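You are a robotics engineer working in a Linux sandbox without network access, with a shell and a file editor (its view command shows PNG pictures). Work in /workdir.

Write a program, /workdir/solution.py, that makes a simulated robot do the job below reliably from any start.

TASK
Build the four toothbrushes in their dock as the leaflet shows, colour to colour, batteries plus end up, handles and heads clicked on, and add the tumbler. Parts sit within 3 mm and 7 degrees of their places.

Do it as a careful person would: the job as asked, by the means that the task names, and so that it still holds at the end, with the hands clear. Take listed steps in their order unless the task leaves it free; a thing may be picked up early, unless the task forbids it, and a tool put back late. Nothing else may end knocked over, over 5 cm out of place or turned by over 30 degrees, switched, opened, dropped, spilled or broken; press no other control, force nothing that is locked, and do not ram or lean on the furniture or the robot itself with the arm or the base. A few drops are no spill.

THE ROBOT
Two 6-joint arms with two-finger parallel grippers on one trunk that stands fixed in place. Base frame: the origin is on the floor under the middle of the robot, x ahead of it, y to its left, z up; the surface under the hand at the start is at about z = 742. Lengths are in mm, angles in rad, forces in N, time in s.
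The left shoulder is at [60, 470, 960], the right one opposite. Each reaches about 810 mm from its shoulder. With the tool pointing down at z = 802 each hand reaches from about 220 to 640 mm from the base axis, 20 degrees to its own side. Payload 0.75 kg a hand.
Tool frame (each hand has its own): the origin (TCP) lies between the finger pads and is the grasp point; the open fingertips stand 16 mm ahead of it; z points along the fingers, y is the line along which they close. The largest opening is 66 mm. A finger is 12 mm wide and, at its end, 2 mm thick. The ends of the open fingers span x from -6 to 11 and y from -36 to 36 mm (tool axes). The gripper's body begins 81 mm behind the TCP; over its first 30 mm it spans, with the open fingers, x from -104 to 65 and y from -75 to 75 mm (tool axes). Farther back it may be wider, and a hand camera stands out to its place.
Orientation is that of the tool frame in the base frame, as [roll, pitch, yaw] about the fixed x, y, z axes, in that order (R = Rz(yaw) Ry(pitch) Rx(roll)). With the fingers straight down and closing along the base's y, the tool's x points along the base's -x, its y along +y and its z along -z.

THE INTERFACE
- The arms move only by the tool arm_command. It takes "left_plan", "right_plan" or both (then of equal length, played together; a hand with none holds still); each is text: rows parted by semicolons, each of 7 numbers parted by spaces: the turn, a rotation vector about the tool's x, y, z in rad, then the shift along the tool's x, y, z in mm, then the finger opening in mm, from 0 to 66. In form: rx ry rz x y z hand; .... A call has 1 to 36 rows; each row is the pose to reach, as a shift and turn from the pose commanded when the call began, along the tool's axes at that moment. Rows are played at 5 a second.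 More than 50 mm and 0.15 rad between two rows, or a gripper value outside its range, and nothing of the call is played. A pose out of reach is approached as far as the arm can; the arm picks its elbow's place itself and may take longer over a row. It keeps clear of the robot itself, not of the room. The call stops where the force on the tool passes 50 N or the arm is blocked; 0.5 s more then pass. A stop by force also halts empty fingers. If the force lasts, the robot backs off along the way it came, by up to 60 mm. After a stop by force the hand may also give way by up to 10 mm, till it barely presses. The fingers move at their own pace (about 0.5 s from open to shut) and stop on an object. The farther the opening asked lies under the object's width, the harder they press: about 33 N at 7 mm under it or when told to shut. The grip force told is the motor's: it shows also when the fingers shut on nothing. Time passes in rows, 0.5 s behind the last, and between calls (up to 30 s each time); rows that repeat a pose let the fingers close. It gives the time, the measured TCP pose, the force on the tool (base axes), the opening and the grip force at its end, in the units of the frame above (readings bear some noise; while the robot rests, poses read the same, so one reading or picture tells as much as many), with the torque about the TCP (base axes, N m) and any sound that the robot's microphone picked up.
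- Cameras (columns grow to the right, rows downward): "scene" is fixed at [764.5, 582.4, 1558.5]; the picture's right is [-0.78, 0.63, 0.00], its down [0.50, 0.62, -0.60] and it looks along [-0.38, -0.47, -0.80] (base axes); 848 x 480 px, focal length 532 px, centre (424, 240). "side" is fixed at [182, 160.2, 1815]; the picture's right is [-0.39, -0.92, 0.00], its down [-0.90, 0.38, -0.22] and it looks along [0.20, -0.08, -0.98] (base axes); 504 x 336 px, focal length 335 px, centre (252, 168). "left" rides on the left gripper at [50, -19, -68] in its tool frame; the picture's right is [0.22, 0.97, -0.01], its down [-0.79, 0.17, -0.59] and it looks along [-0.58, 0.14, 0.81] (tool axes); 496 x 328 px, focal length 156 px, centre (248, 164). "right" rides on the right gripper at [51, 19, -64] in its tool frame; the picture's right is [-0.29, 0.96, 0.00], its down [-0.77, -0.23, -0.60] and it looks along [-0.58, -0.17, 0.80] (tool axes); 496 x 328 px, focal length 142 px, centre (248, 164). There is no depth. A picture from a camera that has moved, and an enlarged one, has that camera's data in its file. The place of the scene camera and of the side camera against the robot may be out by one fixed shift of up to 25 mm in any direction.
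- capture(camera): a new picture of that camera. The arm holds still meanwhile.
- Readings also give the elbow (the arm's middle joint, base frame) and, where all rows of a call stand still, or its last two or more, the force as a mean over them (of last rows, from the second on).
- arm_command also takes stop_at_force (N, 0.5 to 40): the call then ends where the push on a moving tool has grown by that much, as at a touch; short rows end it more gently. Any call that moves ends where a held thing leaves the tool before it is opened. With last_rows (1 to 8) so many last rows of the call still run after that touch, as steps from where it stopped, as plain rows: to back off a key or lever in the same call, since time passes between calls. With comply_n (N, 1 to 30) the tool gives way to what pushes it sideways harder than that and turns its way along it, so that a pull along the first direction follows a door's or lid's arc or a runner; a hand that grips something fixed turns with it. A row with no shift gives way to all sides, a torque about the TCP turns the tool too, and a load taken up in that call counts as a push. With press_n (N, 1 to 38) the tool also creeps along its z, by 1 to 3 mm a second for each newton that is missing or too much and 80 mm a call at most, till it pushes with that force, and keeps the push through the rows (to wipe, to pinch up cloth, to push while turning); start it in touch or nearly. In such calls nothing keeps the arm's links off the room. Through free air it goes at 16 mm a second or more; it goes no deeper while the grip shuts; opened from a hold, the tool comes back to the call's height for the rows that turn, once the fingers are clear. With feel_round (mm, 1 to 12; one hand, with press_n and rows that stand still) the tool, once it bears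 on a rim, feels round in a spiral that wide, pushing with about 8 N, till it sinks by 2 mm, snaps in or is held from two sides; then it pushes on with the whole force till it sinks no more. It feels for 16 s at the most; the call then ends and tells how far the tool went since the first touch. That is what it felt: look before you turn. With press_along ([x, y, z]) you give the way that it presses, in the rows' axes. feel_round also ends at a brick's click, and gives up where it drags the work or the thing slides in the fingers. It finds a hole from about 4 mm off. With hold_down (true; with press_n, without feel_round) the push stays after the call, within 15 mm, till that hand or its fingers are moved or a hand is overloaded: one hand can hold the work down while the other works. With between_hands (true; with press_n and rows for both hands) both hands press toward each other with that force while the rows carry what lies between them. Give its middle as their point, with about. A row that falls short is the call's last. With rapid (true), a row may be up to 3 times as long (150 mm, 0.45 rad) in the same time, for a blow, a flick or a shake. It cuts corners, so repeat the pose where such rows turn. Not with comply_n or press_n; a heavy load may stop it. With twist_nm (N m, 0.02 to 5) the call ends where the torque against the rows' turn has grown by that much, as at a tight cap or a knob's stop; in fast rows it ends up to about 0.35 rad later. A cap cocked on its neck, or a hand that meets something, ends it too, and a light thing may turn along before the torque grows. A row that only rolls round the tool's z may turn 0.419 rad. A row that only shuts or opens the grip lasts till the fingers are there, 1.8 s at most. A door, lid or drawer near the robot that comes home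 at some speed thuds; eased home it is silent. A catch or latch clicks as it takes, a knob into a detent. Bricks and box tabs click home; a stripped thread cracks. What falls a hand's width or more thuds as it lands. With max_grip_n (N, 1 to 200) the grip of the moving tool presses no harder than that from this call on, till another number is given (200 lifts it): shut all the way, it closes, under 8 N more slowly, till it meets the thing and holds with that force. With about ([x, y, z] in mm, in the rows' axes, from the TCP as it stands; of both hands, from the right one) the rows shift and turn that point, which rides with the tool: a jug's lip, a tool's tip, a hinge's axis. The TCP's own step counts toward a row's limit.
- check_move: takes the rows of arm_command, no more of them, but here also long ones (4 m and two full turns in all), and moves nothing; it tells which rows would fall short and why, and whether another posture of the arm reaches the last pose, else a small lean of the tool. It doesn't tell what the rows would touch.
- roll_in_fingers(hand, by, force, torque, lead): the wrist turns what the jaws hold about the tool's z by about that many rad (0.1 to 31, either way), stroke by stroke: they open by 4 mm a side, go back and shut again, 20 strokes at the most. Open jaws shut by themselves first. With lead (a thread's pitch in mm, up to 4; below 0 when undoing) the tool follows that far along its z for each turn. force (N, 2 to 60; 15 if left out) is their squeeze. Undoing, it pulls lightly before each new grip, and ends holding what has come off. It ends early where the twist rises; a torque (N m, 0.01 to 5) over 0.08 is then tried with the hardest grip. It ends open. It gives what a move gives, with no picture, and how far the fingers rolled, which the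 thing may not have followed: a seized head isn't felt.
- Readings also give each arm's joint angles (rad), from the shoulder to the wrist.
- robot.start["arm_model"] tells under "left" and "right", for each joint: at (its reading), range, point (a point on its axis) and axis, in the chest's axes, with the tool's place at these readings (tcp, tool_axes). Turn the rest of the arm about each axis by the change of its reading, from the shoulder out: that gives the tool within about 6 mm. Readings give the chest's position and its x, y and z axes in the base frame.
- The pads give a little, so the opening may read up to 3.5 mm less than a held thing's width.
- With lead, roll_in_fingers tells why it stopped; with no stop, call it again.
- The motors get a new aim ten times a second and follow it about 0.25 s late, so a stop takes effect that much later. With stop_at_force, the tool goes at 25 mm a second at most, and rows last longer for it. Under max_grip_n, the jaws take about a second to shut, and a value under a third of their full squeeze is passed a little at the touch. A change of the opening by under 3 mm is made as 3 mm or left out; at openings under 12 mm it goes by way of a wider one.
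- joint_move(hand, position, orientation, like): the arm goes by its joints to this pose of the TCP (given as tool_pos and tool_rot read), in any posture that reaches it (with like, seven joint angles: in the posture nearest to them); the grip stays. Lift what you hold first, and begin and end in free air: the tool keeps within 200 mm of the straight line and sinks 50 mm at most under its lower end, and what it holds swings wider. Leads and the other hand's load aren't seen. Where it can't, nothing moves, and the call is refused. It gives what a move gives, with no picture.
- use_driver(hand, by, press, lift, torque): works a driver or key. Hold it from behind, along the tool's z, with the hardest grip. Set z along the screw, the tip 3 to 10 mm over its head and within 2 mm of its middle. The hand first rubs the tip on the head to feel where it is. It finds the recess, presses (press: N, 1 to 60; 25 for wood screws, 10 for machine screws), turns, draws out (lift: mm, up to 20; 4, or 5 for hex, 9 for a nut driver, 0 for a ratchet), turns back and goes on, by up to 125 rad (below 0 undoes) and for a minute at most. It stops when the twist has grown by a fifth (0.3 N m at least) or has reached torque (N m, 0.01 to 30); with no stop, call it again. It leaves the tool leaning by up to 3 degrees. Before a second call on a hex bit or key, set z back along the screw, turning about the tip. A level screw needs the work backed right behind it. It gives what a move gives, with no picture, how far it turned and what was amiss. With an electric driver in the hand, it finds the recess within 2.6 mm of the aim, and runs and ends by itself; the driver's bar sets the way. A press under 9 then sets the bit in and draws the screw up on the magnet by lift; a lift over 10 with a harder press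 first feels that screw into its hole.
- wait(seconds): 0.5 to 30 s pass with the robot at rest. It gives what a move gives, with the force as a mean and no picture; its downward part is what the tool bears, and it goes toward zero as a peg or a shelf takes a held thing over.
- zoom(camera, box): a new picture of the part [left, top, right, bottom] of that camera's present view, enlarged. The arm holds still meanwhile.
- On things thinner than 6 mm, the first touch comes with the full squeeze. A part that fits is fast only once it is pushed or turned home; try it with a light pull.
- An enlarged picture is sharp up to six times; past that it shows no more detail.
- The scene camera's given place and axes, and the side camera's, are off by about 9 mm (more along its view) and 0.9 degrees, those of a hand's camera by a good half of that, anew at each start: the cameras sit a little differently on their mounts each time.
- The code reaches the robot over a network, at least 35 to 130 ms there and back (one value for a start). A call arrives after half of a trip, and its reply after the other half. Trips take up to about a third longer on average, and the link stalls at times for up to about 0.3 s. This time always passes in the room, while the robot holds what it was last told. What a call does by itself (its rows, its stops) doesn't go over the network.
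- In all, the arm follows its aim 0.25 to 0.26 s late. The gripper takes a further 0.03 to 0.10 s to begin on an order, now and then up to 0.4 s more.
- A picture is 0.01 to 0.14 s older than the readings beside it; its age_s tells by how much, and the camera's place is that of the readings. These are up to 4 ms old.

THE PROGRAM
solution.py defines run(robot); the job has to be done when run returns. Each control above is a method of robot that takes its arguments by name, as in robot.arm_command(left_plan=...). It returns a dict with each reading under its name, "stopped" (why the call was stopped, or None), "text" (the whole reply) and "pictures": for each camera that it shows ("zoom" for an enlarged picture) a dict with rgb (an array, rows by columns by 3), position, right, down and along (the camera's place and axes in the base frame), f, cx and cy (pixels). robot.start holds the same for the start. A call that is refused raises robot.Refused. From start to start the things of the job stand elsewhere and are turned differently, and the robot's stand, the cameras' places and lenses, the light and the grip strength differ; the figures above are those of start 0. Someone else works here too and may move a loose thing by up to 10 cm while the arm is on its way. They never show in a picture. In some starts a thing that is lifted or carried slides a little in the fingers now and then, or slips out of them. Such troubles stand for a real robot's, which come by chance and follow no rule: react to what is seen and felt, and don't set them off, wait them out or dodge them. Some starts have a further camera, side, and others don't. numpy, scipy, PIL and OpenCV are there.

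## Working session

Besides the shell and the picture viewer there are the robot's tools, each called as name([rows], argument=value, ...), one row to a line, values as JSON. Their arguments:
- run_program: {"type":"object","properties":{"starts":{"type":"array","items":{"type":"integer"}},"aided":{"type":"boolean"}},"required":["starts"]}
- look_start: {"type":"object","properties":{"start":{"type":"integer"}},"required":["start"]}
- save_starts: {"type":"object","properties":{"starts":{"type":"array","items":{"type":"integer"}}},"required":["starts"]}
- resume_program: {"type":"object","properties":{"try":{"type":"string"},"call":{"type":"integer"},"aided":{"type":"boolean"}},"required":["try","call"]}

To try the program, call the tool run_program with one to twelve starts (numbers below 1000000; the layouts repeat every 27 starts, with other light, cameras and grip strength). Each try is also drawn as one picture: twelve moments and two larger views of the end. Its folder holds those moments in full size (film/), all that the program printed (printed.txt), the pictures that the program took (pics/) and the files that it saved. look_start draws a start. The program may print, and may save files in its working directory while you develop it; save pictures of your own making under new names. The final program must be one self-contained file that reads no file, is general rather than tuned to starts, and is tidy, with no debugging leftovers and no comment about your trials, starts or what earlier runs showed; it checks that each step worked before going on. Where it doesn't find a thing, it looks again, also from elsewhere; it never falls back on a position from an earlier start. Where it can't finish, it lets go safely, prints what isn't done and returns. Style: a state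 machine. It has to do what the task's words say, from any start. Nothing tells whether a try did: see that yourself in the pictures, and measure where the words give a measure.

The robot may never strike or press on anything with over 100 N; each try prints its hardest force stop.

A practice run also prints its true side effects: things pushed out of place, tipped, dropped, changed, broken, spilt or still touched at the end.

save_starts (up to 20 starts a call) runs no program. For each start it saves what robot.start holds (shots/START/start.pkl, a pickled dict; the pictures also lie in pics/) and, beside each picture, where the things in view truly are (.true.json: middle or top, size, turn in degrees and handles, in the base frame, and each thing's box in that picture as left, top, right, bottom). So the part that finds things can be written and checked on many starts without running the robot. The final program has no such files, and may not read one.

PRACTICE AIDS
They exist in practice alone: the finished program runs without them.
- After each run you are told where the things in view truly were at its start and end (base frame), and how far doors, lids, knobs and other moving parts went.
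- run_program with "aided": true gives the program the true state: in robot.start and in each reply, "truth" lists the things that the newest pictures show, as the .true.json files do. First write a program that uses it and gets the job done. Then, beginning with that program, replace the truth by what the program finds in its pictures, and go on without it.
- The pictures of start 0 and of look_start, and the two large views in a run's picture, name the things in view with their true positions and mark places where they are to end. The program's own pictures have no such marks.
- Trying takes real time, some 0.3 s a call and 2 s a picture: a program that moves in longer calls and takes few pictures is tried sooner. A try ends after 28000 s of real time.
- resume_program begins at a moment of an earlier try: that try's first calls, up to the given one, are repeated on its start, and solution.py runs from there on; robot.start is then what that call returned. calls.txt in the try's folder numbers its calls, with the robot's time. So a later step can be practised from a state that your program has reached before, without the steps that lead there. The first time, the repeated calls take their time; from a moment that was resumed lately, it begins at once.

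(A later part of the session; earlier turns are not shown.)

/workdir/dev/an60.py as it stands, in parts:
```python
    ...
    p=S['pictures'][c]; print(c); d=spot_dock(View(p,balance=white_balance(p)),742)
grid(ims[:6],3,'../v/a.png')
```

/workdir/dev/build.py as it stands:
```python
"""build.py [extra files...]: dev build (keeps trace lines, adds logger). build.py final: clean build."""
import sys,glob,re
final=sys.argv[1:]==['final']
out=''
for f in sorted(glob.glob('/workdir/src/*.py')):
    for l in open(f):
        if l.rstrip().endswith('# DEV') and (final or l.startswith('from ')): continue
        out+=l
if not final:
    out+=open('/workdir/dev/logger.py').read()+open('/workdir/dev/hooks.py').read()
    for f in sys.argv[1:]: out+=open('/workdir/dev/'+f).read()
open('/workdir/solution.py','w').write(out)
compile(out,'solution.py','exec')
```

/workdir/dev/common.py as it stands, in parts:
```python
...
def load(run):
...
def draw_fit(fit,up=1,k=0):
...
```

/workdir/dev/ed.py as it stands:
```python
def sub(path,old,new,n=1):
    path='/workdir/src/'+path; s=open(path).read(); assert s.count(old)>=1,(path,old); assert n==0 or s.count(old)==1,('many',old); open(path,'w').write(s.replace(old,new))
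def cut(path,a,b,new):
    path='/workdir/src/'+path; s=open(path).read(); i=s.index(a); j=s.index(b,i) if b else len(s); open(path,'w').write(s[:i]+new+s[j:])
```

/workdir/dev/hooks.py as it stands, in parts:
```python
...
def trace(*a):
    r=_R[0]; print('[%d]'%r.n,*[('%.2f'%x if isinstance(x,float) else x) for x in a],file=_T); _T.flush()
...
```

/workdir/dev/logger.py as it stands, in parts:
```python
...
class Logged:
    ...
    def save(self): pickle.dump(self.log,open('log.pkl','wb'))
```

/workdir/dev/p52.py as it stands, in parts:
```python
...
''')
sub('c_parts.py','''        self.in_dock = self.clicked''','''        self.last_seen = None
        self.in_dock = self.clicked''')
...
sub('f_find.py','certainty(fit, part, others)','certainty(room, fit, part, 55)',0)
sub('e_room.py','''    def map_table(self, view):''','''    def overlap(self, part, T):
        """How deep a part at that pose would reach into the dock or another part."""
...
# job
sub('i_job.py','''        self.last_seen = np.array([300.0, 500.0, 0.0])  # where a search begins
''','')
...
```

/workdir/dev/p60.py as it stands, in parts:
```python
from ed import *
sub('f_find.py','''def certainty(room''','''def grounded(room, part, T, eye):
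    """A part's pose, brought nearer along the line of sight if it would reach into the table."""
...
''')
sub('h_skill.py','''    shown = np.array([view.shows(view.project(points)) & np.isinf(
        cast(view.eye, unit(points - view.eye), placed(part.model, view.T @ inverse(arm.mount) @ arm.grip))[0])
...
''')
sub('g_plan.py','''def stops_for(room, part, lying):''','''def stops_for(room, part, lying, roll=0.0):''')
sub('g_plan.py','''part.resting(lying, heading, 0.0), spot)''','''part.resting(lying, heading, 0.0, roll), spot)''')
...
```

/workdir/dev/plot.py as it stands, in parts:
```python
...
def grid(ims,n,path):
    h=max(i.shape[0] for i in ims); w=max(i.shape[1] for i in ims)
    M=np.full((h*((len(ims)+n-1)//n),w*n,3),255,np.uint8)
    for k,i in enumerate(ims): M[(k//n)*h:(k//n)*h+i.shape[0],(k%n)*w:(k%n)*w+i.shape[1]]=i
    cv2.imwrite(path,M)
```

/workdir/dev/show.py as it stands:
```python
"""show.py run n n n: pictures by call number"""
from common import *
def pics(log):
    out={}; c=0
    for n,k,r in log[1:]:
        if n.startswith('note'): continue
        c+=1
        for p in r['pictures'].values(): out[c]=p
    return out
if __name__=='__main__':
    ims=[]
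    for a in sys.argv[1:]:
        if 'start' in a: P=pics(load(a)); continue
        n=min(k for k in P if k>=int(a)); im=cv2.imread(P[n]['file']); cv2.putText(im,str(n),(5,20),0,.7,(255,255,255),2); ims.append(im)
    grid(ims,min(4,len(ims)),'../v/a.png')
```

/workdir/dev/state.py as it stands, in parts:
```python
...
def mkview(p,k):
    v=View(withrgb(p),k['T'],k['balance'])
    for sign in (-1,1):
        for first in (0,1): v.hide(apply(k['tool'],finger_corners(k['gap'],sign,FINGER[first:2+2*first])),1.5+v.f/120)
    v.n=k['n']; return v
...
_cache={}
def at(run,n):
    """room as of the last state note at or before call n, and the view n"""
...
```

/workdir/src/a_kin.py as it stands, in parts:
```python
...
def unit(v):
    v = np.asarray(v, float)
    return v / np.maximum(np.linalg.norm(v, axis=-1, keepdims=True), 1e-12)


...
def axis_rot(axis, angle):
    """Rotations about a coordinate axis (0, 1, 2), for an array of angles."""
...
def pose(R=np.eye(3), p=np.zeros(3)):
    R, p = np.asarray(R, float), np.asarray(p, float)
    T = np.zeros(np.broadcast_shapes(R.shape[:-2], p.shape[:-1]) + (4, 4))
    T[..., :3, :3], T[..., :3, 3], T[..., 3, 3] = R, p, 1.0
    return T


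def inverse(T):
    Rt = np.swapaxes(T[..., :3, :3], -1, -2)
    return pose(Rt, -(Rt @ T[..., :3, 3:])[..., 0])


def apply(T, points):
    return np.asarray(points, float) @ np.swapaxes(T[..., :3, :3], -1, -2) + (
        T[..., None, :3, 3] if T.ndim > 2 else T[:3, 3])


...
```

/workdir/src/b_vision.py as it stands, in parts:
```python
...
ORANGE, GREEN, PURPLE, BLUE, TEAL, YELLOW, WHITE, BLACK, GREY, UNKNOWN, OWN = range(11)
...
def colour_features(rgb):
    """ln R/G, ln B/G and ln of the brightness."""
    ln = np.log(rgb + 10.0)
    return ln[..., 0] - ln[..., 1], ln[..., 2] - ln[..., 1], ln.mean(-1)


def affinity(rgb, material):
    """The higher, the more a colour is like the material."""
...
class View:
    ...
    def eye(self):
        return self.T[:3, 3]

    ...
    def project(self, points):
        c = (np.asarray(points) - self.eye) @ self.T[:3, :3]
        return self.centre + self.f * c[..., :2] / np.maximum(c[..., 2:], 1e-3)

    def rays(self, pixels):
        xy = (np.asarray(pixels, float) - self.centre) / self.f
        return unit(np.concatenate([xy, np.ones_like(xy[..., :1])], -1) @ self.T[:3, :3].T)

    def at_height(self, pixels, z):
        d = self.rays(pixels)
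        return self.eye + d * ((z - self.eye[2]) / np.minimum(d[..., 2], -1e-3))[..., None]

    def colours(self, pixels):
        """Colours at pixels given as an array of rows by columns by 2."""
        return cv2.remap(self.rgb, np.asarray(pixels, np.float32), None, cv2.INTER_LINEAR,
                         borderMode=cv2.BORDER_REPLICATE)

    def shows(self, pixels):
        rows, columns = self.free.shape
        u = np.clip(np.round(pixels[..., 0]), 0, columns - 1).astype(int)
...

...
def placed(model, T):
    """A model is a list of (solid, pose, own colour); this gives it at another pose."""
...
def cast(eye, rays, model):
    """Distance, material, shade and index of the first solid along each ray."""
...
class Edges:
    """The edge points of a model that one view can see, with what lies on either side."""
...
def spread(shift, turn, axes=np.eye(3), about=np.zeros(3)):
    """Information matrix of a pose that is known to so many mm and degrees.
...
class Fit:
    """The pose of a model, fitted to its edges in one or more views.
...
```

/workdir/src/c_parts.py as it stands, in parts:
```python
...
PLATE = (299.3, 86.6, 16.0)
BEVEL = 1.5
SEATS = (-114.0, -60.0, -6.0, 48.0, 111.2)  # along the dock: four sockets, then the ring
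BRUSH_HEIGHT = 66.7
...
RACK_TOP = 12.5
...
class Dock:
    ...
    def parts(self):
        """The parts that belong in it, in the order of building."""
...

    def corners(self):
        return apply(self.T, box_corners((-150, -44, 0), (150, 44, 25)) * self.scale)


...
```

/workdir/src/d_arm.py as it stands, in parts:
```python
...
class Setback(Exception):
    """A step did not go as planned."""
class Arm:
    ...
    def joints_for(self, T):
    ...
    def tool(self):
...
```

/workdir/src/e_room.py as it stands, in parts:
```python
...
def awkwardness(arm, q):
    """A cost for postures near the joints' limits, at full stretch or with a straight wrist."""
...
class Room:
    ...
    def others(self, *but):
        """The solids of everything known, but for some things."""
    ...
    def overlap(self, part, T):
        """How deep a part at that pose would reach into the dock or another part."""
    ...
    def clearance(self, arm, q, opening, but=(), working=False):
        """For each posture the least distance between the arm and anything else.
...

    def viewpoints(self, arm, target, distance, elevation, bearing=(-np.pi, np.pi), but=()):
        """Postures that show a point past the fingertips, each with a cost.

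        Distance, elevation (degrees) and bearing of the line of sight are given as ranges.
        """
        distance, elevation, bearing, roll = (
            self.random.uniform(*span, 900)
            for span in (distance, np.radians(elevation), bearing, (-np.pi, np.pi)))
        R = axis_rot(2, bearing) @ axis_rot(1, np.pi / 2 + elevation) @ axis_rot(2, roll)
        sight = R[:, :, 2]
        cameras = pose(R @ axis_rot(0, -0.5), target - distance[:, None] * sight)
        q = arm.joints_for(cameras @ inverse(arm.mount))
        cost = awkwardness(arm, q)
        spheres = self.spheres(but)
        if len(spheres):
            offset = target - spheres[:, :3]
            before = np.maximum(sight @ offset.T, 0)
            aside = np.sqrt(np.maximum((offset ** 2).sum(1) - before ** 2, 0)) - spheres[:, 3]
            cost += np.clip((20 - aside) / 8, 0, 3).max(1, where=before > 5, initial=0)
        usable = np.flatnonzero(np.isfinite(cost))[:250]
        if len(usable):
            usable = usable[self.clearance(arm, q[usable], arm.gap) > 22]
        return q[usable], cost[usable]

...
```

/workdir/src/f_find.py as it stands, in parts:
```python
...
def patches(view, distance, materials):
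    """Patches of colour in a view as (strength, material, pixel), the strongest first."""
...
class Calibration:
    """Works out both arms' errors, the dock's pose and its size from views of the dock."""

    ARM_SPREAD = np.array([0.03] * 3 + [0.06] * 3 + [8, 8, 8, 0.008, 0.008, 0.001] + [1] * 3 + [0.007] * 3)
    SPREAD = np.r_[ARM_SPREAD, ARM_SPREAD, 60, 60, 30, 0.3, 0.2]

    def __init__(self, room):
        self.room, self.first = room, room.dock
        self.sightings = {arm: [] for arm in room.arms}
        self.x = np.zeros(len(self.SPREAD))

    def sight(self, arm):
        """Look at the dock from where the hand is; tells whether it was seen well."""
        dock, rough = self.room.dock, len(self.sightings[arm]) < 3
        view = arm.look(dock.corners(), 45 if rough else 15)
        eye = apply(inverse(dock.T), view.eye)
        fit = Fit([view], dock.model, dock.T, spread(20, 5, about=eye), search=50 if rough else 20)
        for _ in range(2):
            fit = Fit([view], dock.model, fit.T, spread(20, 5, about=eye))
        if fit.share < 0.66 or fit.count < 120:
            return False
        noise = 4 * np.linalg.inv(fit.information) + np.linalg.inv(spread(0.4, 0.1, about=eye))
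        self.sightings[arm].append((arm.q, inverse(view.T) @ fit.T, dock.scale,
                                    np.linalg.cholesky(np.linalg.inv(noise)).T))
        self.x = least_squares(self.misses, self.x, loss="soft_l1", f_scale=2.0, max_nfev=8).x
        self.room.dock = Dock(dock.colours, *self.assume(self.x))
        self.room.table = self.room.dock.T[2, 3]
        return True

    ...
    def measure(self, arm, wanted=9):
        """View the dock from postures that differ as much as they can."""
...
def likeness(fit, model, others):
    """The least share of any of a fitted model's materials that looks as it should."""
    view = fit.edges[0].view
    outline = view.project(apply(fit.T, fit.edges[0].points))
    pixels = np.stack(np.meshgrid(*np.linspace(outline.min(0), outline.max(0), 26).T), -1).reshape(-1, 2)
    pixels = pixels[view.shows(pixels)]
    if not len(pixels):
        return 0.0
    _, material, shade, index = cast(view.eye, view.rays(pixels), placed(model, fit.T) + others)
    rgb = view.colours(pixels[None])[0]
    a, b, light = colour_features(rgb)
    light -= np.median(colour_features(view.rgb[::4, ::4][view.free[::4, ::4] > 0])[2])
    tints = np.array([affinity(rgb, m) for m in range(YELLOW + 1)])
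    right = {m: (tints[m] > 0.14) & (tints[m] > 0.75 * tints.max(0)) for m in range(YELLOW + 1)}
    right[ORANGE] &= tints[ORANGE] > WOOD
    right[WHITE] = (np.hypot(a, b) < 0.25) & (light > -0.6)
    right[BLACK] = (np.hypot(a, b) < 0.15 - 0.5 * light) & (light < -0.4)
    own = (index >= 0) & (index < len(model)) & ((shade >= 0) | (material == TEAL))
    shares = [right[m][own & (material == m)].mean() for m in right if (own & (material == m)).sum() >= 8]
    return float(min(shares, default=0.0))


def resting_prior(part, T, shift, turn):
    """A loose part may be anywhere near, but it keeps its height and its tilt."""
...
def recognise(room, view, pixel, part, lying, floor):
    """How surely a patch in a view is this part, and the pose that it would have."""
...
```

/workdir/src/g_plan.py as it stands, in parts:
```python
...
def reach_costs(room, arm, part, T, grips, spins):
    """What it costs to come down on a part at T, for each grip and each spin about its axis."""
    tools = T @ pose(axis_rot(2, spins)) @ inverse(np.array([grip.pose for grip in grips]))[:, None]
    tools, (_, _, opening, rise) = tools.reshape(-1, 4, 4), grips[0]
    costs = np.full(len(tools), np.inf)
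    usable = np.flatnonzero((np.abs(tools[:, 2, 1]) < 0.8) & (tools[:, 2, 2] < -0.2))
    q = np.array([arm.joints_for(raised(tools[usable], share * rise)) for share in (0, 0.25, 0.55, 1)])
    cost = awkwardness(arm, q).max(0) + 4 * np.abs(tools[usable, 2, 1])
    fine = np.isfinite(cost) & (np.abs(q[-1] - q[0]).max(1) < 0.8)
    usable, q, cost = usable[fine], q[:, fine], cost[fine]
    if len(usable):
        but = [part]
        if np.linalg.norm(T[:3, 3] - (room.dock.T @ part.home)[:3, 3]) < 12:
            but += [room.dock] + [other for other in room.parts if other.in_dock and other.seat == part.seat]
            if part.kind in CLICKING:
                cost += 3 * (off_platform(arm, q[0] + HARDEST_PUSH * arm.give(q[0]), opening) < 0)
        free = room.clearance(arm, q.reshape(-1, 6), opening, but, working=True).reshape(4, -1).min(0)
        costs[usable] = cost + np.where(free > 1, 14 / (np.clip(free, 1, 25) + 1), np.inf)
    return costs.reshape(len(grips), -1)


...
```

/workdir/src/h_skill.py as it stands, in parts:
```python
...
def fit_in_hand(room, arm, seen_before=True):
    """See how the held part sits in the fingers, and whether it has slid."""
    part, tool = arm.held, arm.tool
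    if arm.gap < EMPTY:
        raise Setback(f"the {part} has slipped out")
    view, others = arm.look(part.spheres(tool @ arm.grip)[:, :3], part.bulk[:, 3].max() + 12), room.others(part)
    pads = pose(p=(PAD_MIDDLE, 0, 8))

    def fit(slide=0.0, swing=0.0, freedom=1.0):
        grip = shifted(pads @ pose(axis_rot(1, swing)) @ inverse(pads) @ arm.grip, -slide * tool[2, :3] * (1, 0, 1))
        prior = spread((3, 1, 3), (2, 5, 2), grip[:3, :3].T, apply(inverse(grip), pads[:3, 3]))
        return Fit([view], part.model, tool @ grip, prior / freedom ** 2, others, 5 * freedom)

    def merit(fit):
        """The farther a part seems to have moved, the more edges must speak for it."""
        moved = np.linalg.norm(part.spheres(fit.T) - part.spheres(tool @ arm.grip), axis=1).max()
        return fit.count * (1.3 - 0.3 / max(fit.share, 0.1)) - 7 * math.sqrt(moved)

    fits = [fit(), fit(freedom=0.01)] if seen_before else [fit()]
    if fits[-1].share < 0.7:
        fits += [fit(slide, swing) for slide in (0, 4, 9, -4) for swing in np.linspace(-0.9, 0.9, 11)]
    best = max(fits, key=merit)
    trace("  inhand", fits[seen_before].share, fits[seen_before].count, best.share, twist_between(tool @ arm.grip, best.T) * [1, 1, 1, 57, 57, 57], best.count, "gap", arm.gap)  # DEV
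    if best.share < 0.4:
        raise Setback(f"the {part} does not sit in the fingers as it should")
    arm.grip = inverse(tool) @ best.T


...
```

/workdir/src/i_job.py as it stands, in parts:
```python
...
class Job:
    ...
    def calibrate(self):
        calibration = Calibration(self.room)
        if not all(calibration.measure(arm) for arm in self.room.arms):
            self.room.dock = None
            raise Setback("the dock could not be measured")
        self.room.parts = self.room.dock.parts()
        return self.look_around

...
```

View /workdir/v/a.png

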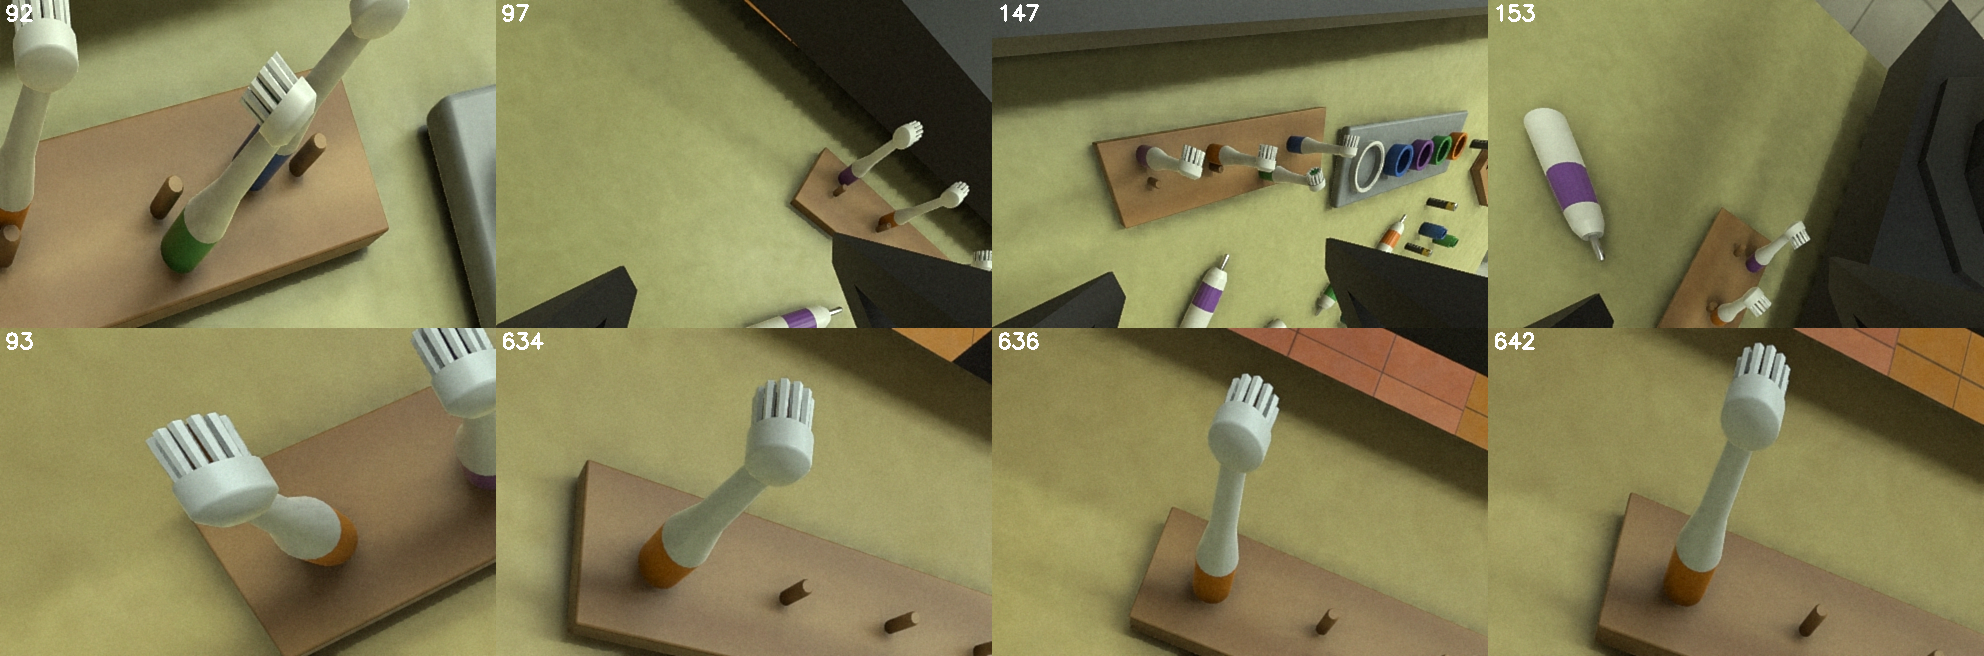

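```bash
cd /workdir/dev && cat > an61.py <<'E'
from state import *
import collections
def feats(fit,model,others):
    view = fit.edges[0].view
    outline = view.project(apply(fit.T, fit.edges[0].points))
    pixels = np.stack(np.meshgrid(*np.linspace(outline.min(0), outline.max(0), 26).T), -1).reshape(-1, 2)
    pixels = pixels[view.shows(pixels)]
    _, material, shade, index = cast(view.eye, view.rays(pixels), placed(model, fit.T) + others)
    rgb = view.colours(pixels[None])[0]
    own = (index >= 0) & (index < len(model)) & ((shade >= 0) | (material == TEAL))
    return rgb[own],material[own],np.median(colour_features(view.rgb[::4, ::4][view.free[::4, ::4] > 0])[2]),rgb[index<0]
out=[]
for d in sorted(glob.glob('/workdir/runs/01[457]*')):
    run=d.split('/')[-1]; log=load(run); cnt=collections.Counter()
    for k in [k for m,k,_ in log if m=='note:probe' and k['fn']=='look_closely' and len(k['a'])==2]:
        room,v=at(run,k['n']+1); part=room.parts[k['a'][0][1]]; T=k['a'][1]
        if v is None or cnt[str(part)]>=4: continue
        f=Fit([v],part.model,T,resting_prior(part,T,6,20),room.others(part),6)
        if f.share>.85 and f.count>70: cnt[str(part)]+=1; out.append((run,k['n']+1,str(part),*feats(f,part.model,room.others(part)),room.arms[k['side']].balance,likeness(f,part.model,room.others(part))))
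    _c=__import__('state')._cache; _c.clear()
pickle.dump(out,open('/tmp/col.pkl','wb'))
E
time python an61.py; cat > an62.py <<'E'
from state import *
out=pickle.load(open('/tmp/col.pkl','rb')); print(len(out))
for run,n,name,rgb,mat,med,bg,bal,lk in sorted(out,key=lambda o:o[-1])[:22]:
    s=''
    for m in np.unique(mat):
        if (mat==m).sum()>=8 and m<=BLACK:
            c=rgb[mat==m]; a,b,l=colour_features(c); s+=' | m%d rgb %s a%.2f b%.2f l%.2f'%(m,np.median(c,0).round(),np.median(a),np.median(b),np.median(l)-med)+(' t%.2f'%np.median(affinity(c,m)) if m<=YELLOW else '')
    print(run[4:],n,name,'%.2f'%lk,bal,s)
E
python an62.py
```

```text
1029
start0 586 blue head 0.00 [0.95 1.   1.05]  | m3 rgb [64. 59. 69.] a0.09 b0.07 l-0.52 t-0.08 | m6 rgb [143. 141. 126.] a0.01 b-0.09 l0.17
start3 238 battery 0.00 [0.97 1.   1.05] 
start10 571 blue head 0.00 [1.01 1.   1.05]  | m3 rgb [59. 57. 64.] a0.06 b0.10 l-0.65 t-0.04 | m6 rgb [133. 131. 126.] a0.00 b-0.03 l0.02
start12 544 blue head 0.00 [0.95 1.   1.11]  | m3 rgb [49. 44. 54.] a0.11 b0.18 l-0.99 t-0.08 | m6 rgb [134. 119. 110.] a0.10 b-0.05 l-0.20
start9 529 blue head 0.00 [0.96 1.   1.05]  | m3 rgb [39. 32. 36.] a0.15 b0.07 l-0.56 t-0.17 | m6 rgb [107. 100.  95.] a0.04 b-0.03 l0.31
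start34 602 blue head 0.00 [0.92 1.   1.03]  | m3 rgb [63. 59. 70.] a0.10 b0.10 l-0.31 t-0.11 | m6 rgb [154. 153. 150.] a0.01 b-0.00 l0.47
start36 543 blue head 0.00 [0.89 1.   1.01]  | m3 rgb [46. 39. 43.] a0.15 b0.06 l-0.59 t-0.16 | m6 rgb [119. 112.  99.] a0.03 b-0.08 l0.21
start37 650 blue head 0.00 [0.99 1.   1.07]  | m3 rgb [65. 56. 61.] a0.13 b0.07 l-0.53 t-0.14 | m6 rgb [136. 128. 121.] a0.04 b-0.05 l0.13
start40 555 blue head 0.00 [0.96 1.   1.01]  | m3 rgb [30. 27. 35.] a0.04 b0.21 l-1.11 t0.03 | m6 rgb [107.  95.  78.] a0.08 b-0.15 l-0.19
start35 704 blue head 0.02 [0.91 1.   1.09]  | m3 rgb [48. 46. 47.] a0.02 b-0.01 l-0.84 t-0.04 | m6 rgb [116. 129. 114.] a-0.11 b-0.09 l-0.02
start30 611 purple head 0.08 [0.96 1.   1.09]  | m2 rgb [60. 44. 45.] a0.26 b0.00 l-0.39 t-0.01 | m6 rgb [113. 105. 108.] a0.06 b0.04 l0.30
start3 573 purple head 0.09 [0.93 1.   1.06]  | m2 rgb [72. 57. 57.] a0.19 b-0.04 l-0.35 t-0.05 | m6 rgb [134. 135. 138.] a-0.01 b0.02 l0.37
start13 642 green head 0.09 [0.96 1.   1.04]  | m1 rgb [51. 54. 21.] a-0.07 b-0.74 l-1.00 t0.26 | m6 rgb [124. 111.  93.] a0.09 b-0.14 l-0.13
start13 552 blue head 0.13 [0.96 1.   1.04]  | m3 rgb [40. 36. 43.] a0.05 b0.13 l-0.84 t-0.03 | m6 rgb [116. 103.  83.] a0.10 b-0.19 l-0.04
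start38 558 orange head 0.16 [1.01 1.   1.07]  | m0 rgb [84. 48.  5.] a0.47 b-1.33 l-1.06 t0.86 | m6 rgb [107. 110.  88.] a-0.02 b-0.20 l-0.09
start38 638 orange head 0.17 [1.01 1.   1.07]  | m0 rgb [94. 55.  9.] a0.45 b-1.21 l-1.09 t0.81 | m6 rgb [125. 127. 103.] a-0.03 b-0.18 l-0.13
start35 745 purple head 0.19 [0.91 1.   1.09]  | m2 rgb [51. 38. 42.] a0.21 b0.04 l-0.77 t0.04 | m6 rgb [109. 119. 103.] a-0.11 b-0.11 l0.05
start5 503 blue head 0.21 [0.97 1.   1.03]  | m3 rgb [54. 57. 68.] a-0.07 b0.11 l-0.47 t0.11 | m6 rgb [128. 129. 120.] a-0.02 b-0.05 l0.20
start29 539 orange handle 0.21 [0.93 1.   0.94]  | m0 rgb [122.  75.  15.] a0.46 b-1.21 l-0.51 t0.83 | m6 rgb [120. 128. 119.] a-0.08 b-0.06 l0.17
start29 541 orange handle 0.23 [0.93 1.   0.94]  | m0 rgb [126.  76.  16.] a0.45 b-1.16 l-0.57 t0.81 | m6 rgb [123. 132. 120.] a-0.07 b-0.08 l0.14
start38 636 orange head 0.26 [1.01 1.   1.07]  | m0 rgb [96. 59. 10.] a0.46 b-1.19 l-0.90 t0.83 | m6 rgb [131. 135. 122.] a-0.03 b-0.11 l0.08
start34 569 green head 0.29 [0.92 1.   1.03]  | m1 rgb [41. 44. 17.] a-0.07 b-0.68 l-0.86 t0.27 | m6 rgb [97. 92. 82.] a0.04 b-0.08 l0.01
real	0m46.281s
user	0m45.798s
sys	0m0.430s
```

```bash
cd /workdir/dev && cat > p61.py <<'E'
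from ed import *
sub('f_find.py','''(tints[m] > 0.75 * tints.max(0))''','''(tints[m] > 0.75 * tints[:YELLOW].max(0))''')
sub('c_parts.py','''    def corners(self):
''','''    def reversed(self):
        """The dock that has the same sockets, but its ring at their other end."""
        middle = (SEATS[0] + SEATS[3]) / 2 * self.scale
        return Dock(self.colours[::-1], self.scale, self.T @ pose(axis_rot(2, np.pi), (2 * middle, 0, 0)))

    def corners(self):
''')
sub('f_find.py','''        self.x = np.zeros(len(self.SPREAD))
''','''        self.x = np.zeros(len(self.SPREAD))
        self.right_way_round = 0  # how many more edges speak for the dock than for its reverse
''')
sub('f_find.py','''        if fit.share < 0.66 or fit.count < 120:
''','''        rival = Dock(dock.colours, dock.scale, fit.T).reversed()
        self.right_way_round += fit.count - Fit([view], rival.model, rival.T, spread(2, 0.5)).count
        trace("sight", fit.share, fit.count, self.right_way_round)  # DEV
        if fit.share < 0.66 or fit.count < 120:
''')
sub('i_job.py','''        if not all(calibration.measure(arm) for arm in self.room.arms):
''','''        measured = all(calibration.measure(arm) for arm in self.room.arms)
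        if calibration.right_way_round < 0:
            self.room.dock = self.room.dock.reversed()
            raise Setback("the dock stands the other way round")
        if not measured:
''')
E
python p61.py; cat > an63.py <<'E'
"""an63.py run n colour: redo recognise on the patches of a scan view"""
from state import *
import f_find
run=sys.argv[1]; col=int(sys.argv[2]); ims=[]
_c=f_find.certainty
def c(room,fit,part,least):
    r=_c(room,fit,part,least)
    if fit.edges: print('   ',round(fit.share,2),fit.count,'lk',round(likeness(fit,part.model,room.others(part)),2),'ovl',round(room.overlap(part,fit.T)),'->',round(r,2)); ims.append(draw_fit(fit))
    return r
f_find.certainty=c
for n in sys.argv[3:]:
    room,v=at(run,int(n)); part=[p for p in room.parts if p.kind=='head' and p.colour==col][0]; part.T=None
    for s,colour,px in patches(v,280,[col])[:2]:
        print(n,round(s,2),v.at_height(px,room.table+20).round()); recognise(room,v,px,part,False,RACK_TOP)
grid(ims[:12],3,'../v/a.png')
E
python an63.py 017_start35 0 97 147 153
```

```text
97 0.52 [ 245. -281.  769.]
    0.79 46 lk 0.53 ovl -34 -> 0.76
    0.91 52 lk 0.47 ovl -34 -> 0.78
    0.92 55 lk 0.5 ovl -34 -> 0.83
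147 0.57 [318. 156. 769.]
147 0.54 [ 241. -282.  769.]
    0.86 61 lk 0.8 ovl -34 -> 0.86
    0.8 52 lk 0.75 ovl -35 -> 0.8
    0.88 59 lk 0.79 ovl -34 -> 0.88
153 0.29 [ 247. -273.  769.]
    0.77 53 lk 0.72 ovl -35 -> 0.77
    0.94 63 lk 0.62 ovl -35 -> 0.94
    0.91 58 lk 0.64 ovl -35 -> 0.91
```

```bash
cd /workdir/dev && cat > an64.py <<'E'
from state import *
import collections,state
out=pickle.load(open('/tmp/col.pkl','rb')); rows=[]
for d in sorted(glob.glob('/workdir/runs/01[457]*')):
    run=d.split('/')[-1]; room,_=at(run,1); log,arms,V=state._cache[run]; last=int([l for l in open(d+'/trace.txt') if 'look_around' in l][0][1:].split(']')[0])
    for arm in arms:
        W=[];G=[]
        for n,(p,k) in V.items():
            if n<=last and k['side']==arm.side:
                v=mkview(p,k); eye=apply(inverse(room.dock.T),v.eye); T=room.dock.T
                f=Fit([v],room.dock.model,T,spread(20,5,about=eye),search=25)
                if f.share<.7: continue
                px=np.stack(np.meshgrid(np.arange(0,496,3.),np.arange(0,328,3.)),-1).reshape(-1,2); px=px[v.shows(px)]
                _,m,sh,_=cast(v.eye,v.rays(px),placed(room.dock.model,f.T)); c=v.colours(px[None])[0]
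                W.append(c[(m==WHITE)&(sh>0)]); G.append(c[m==GREY])
        ab=lambda c:np.median(np.c_[colour_features(np.vstack(c))[:2]],0) if len(c) and sum(map(len,c)) else np.full(2,np.nan)
        mine=[o for o in out if o[0]==run and np.allclose(o[7],arm.balance)]
        rows.append(np.r_[ab(W),ab(G),np.concatenate([ab([o[3][o[4]==m] for o in mine]) for m in (WHITE,ORANGE,GREEN,PURPLE,BLUE,BLACK)])])
    state._cache.clear()
R=np.array(rows); np.save('/tmp/R.npy',R)
print('ring plate white orange green purple blue black'); print(np.nanmean(R,0)); print(np.nanstd(R,0)); print('by ring',np.nanstd(R-np.tile(R[:,:2],8),0)); print('by plate',np.nanstd(R-np.tile(R[:,2:4],8),0)); print(np.nanmin(R,0));print(np.nanmax(R,0))
E
python an64.py
```

```text
ring plate white orange green purple blue black
[-0.01 -0.01 -0.04  0.03  0.   -0.03  0.54 -0.76 -0.46 -0.66  0.34  0.43 -0.33  0.37  0.06 -0.27]
[0.07 0.06 0.06 0.05 0.06 0.05 0.07 0.17 0.09 0.09 0.06 0.1  0.1  0.08 0.05 0.05]
by ring [0.   0.   0.03 0.04 0.03 0.05 0.06 0.18 0.08 0.08 0.05 0.11 0.09 0.08 0.03 0.05]
by plate [0.03 0.04 0.   0.   0.01 0.02 0.05 0.17 0.07 0.07 0.04 0.1  0.08 0.08 0.01 0.03]
[-0.14 -0.25 -0.15 -0.07 -0.12 -0.12  0.38 -1.08 -0.62 -0.86  0.19  0.12 -0.56  0.16 -0.04 -0.36]
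[ 0.27  0.14  0.1   0.16  0.12  0.11  0.69 -0.47 -0.24 -0.44  0.47  0.65 -0.13  0.55  0.17 -0.13]
```

```bash
cd /workdir/dev && cat > p62.py <<'E'
from ed import *
sub('c_parts.py','''BEVEL = 1.5
''','''PLATE_GREY = np.array([0.957, 1.0, 1.033])
BEVEL = 1.5
''')
sub('f_find.py','''        noise = 4 * np.linalg.inv(fit.information)''','''        plate = np.array([(x, y, PLATE[2]) for x in range(-140, 141, 10) for y in (-35, 35)]) * dock.scale
        pixels = view.project(apply(fit.T, plate))
        rgb = view.colours(pixels[view.shows(pixels)][None])[0] + 1.0
        arm.balance = arm.balance * (PLATE_GREY / np.median(rgb / rgb[:, 1:2], axis=0)) ** 0.3
        noise = 4 * np.linalg.inv(fit.information)''')
sub('f_find.py','''    """Works out both arms' errors, the dock's pose and its size from views of the dock."""''','''    """Works out the arms' errors, their cameras' colour casts and the dock's pose and size."""''')
E
python p62.py; grep -n "SETBACK" ../runs/017_start37/trace.txt | cut -c1-100;  awk -F'[][]' '$2>=430 && $2<=560' ../runs/017_start37/trace.txt | grep -v "settle\|push\|dock\|host" | cut -c1-150 | head -70
```

```text
248:[401] SETBACK the right arm stopped: stopped in row 7 (right hand): the held thing left the tool
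293:[458] SETBACK the purple handle does not sit in the fingers as it should
300:[467] SETBACK the purple handle does not sit in the fingers as it should
395:[587] SETBACK the purple handle does not sit in the fingers as it should
402:[596] SETBACK the purple handle does not sit in the fingers as it should
[431]   enter 0 [ 0.18  0.37 -6.21] [-5.5 -2.1  2.1]
[432]   down [1.36 0.93 1.54] [-4.5 -0.8  5.4]
[437] STATE verify blue handle
[441]   close blue handle 0.95 165 0.00 [0.79 0.37 0.74] 119.18
[441]   offset blue handle [  -0.26    0.84    0.74    0.42    0.11 -157.89] True 
[441] STATE choose blue handle
[441] STATE locate purple handle
[443]   close purple handle 0.95 187 0.95 [-0.16 -0.59 -0.58] 161.19
[444]   hidden orange handle [0 0 0 0 0 0 0]
[445] STATE take purple handle
[445] plan purple handle end 0 side 1 grip (2, 75) lateral 0.26 cost 7.60 4.02 direct 7.60
[448]   close purple handle 0.96 180 0.96 [-0.02  0.21  0.19] 161.21
[451]   shut 26.40 27.28
[453]   inhand 0.89 152 0.89 [ 0.1   0.19  0.08  0.69 -0.38 -0.01] 152 gap 26.40
[453] STATE seat purple handle
[453]   carry 2.59
[456]   inhand 0.85 129 0.89 [ 0.41 -0.11 -0.05 -0.36 -0.45 -0.  ] 136 gap 26.20
[458]   inhand 0.00 0 0.00 [0. 0. 0. 0. 0. 0.] 0 gap 26.20
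[458] SETBACK the purple handle does not sit in the fingers as it should
[458] STATE recover purple handle
[461] STATE seat purple handle
[463]   carry 2.56
[465]   inhand 0.88 135 0.88 [-0. -0.  0. -0.  0.  0.] 135 gap 26.20
[467]   inhand 0.00 0 0.00 [0. 0. 0. 0. 0. 0.] 0 gap 26.20
[467] SETBACK the purple handle does not sit in the fingers as it should
[467] STATE recover purple handle
[470] STATE set_aside purple handle
[470] STATE stop_over purple handle
[470]   carry 0.61
[474]   inhand 0.96 161 0.96 [-0.    0.    0.    0.    0.01 -0.  ] 161 gap 26.20
[476]   lower 2.50 -0.27 [-7.1 -2.7  6.3]
[478] STATE choose purple handle
[478] STATE verify purple barrel
[481]   close purple barrel 0.87 53 0.00 [-0.   -0.06  0.13] 34.84
[481]   offset purple barrel [  0.05  -0.01   0.13  -0.22   0.07 116.24] False [  1.1   0.7  -0.9   0.  193. ]
[481] STATE choose purple barrel
[481] STATE locate green handle
[483]   close green handle 0.96 213 0.96 [-4.71 -5.75 -0.31] -22.11
[484]   close purple handle 0.95 198 0.95 [-2.67 -2.63  0.52] 30.27
[485] STATE take green handle
[485] plan green handle end 0 side 1 grip (0, -60) lateral -0.00 cost 4.55 2.59 direct 4.55
[489]   close green handle 0.99 124 0.99 [ 0.24  0.55 -0.22] -21.83
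[492]   shut 24.40 26.77
[494]   inhand 0.92 124 0.92 [ 0.86 -0.2   0.34 -0.53 -0.25 -0.  ] 124 gap 24.40
[494] STATE seat green handle
[494]   carry 1.13
[496]   inhand 0.88 119 0.88 [ 0.  0. -0.  0. -0. -0.] 119 gap 24.40
[498]   inhand 0.91 125 0.91 [ 0.  0. -0.  0.  0. -0.] 125 gap 24.40
[502]   enter 0 [-0.13 -1.92 -6.76] [-1.1 -1.4  2.9]
[503]   down [ 0.38 -0.33  1.06] [ -3.2 -10.2   4.9]
[510] STATE verify green handle
[514]   close green handle 0.96 177 0.00 [0.39 0.53 0.33] -27.28
[514]   offset green handle [-0.47  0.46  0.32 -0.26  0.12 54.5 ] True [  0.1   0.4  -0.4   0.  244. ]
[514] STATE choose green handle
[514] STATE locate orange handle
[516]   close orange handle 0.95 209 0.95 [-0.2  -1.11 -0.93] 158.87
[517]   hidden purple handle [0 0 0 0 0 0 0]
[518] STATE take orange handle
[518] plan orange handle end lying side 1 grip (0, 90) lateral -0.00 cost 7.59 1.01 direct 10.80
[521]   close orange handle 0.94 178 0.94 [ 0.28 -0.2   0.01] 158.91
[524]   shut 24.90 26.77
[526]   inhand 0.97 155 0.97 [-0.77  0.13  0.54  0.07 -0.72  0.  ] 155 gap 24.90
[526] STATE stop_over orange handle
[526]   carry 0.75
[530]   inhand 0.37 59 0.96 [-0.66 -0.11 -2.4  -0.15  1.85  0.  ] 153 gap 24.60
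[532]   lower 2.50 -0.13 [-1.1 -0.9 14.2]
[534] STATE locate orange handle
[536]   close orange handle 0.94 157 0.94 [ 0.26 -0.35  0.28] -89.76
[537] STATE take orange handle
[537] plan orange handle end 0 side 1 grip (0, 60) lateral -0.00 cost 1.77 0.77 direct 1.77
```

```bash
cd /workdir/dev && python show.py 017_start37 453 456 458 467; cat > an65.py <<'E'
from state import *
room,v=at('017_start37',458); arm=room.arms[1]; p=arm.held; T=arm.tool@arm.grip
print(v.eye.round(),T[:3,3].round(),len(Edges(v,p.model,T).points),len(Edges(v,p.model,T,room.others(p)).points))
for o in room.parts:
    if o.T is not None and o.in_dock: print(o,o.T[:3,3].round(),len(Edges(v,p.model,T,placed(o.model,o.T)).points))
E
python an65.py
```

```text
[ 385. -189.  811.] [ 375. -105.  818.] 170 0
blue barrel [ 384. -160.  754.] 170
purple barrel [ 376. -105.  753.] 170
green barrel [369. -51. 753.] 170
orange barrel [361.   3. 754.] 170
battery [ 383. -160.  762.] 151
battery [ 376. -106.  762.] 170
battery [368. -52. 762.] 170
battery [361.   2. 762.] 170
blue handle [ 384. -159.  791.] 0
```

View /workdir/v/a.png

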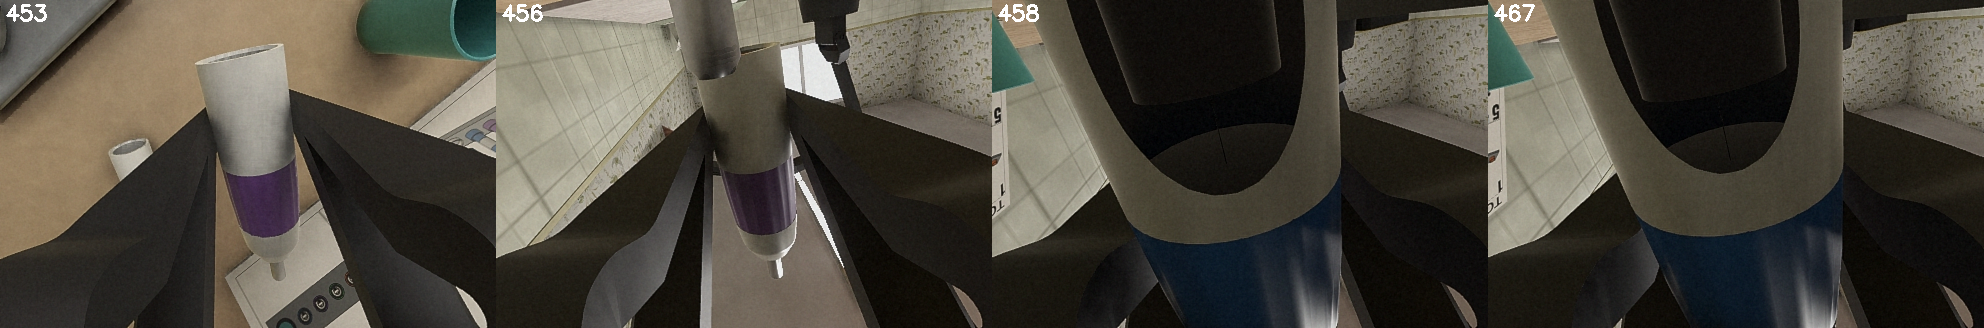

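```bash
cd /workdir/dev && cat > p63.py <<'E'
from ed import *
cut('e_room.py','''        sight = R[:, :, 2]
''','''        usable = np.flatnonzero(np.isfinite(cost))[:250]''','''        eyes = target - distance[:, None] * R[:, :, 2]
        q = arm.joints_for(pose(R @ axis_rot(0, -0.5), eyes) @ inverse(arm.mount))
        cost = awkwardness(arm, q) + self.in_the_way(eyes, target, 20.0, but)
''')
sub('e_room.py','''    def viewpoints(self''','''    def in_the_way(self, eyes, target, margin, but):
        """A cost, up to 3, for things that stand within a margin of each line of sight to a point."""
        spheres = self.spheres(but)
        offset = target - spheres[:, :3]
        before = unit(target - eyes) @ offset.T
        aside = np.sqrt(np.maximum((offset ** 2).sum(1) - before ** 2, 0)) - spheres[:, 3]
        in_front = (before > 5) & (before < np.linalg.norm(target - eyes, axis=1, keepdims=True))
        return np.clip((margin - aside) / 8, 0, 3).max(1, where=in_front, initial=0)

    def viewpoints(self''')
sub('g_plan.py','''        free = room.clearance(arm, q.reshape''','''        cost += 2 * room.in_the_way((tools[usable] @ arm.mount)[:, :3, 3], apply(T, part.mark / 2), 3.0, but)
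        free = room.clearance(arm, q.reshape''')
sub('h_skill.py','''    if best.share < 0.4:
        raise Setback(f"the {part} does not sit in the fingers as it should")
    arm.grip = inverse(tool) @ best.T
''','''    if best.share >= 0.4:
        arm.grip = inverse(tool) @ best.T
    elif fits[0].edges:
        raise Setback(f"the {part} does not sit in the fingers as it should")
''')
E
python p63.py; cd ..; python dev/build.py; cd dev;  python an59.py battery 1 | tail -3
```

```text
014_start4 315 0 notake [553. -95.   7.] [ 0.6 -0.8] y 0.0 ovl -21 []
015_start10 373 0 notake [240. 193.   7.] [-0.4  0.9] y 0.0 ovl -148 []
battery {-1: 3, 1: 10, 2: 3} time 4.8 9.2
```

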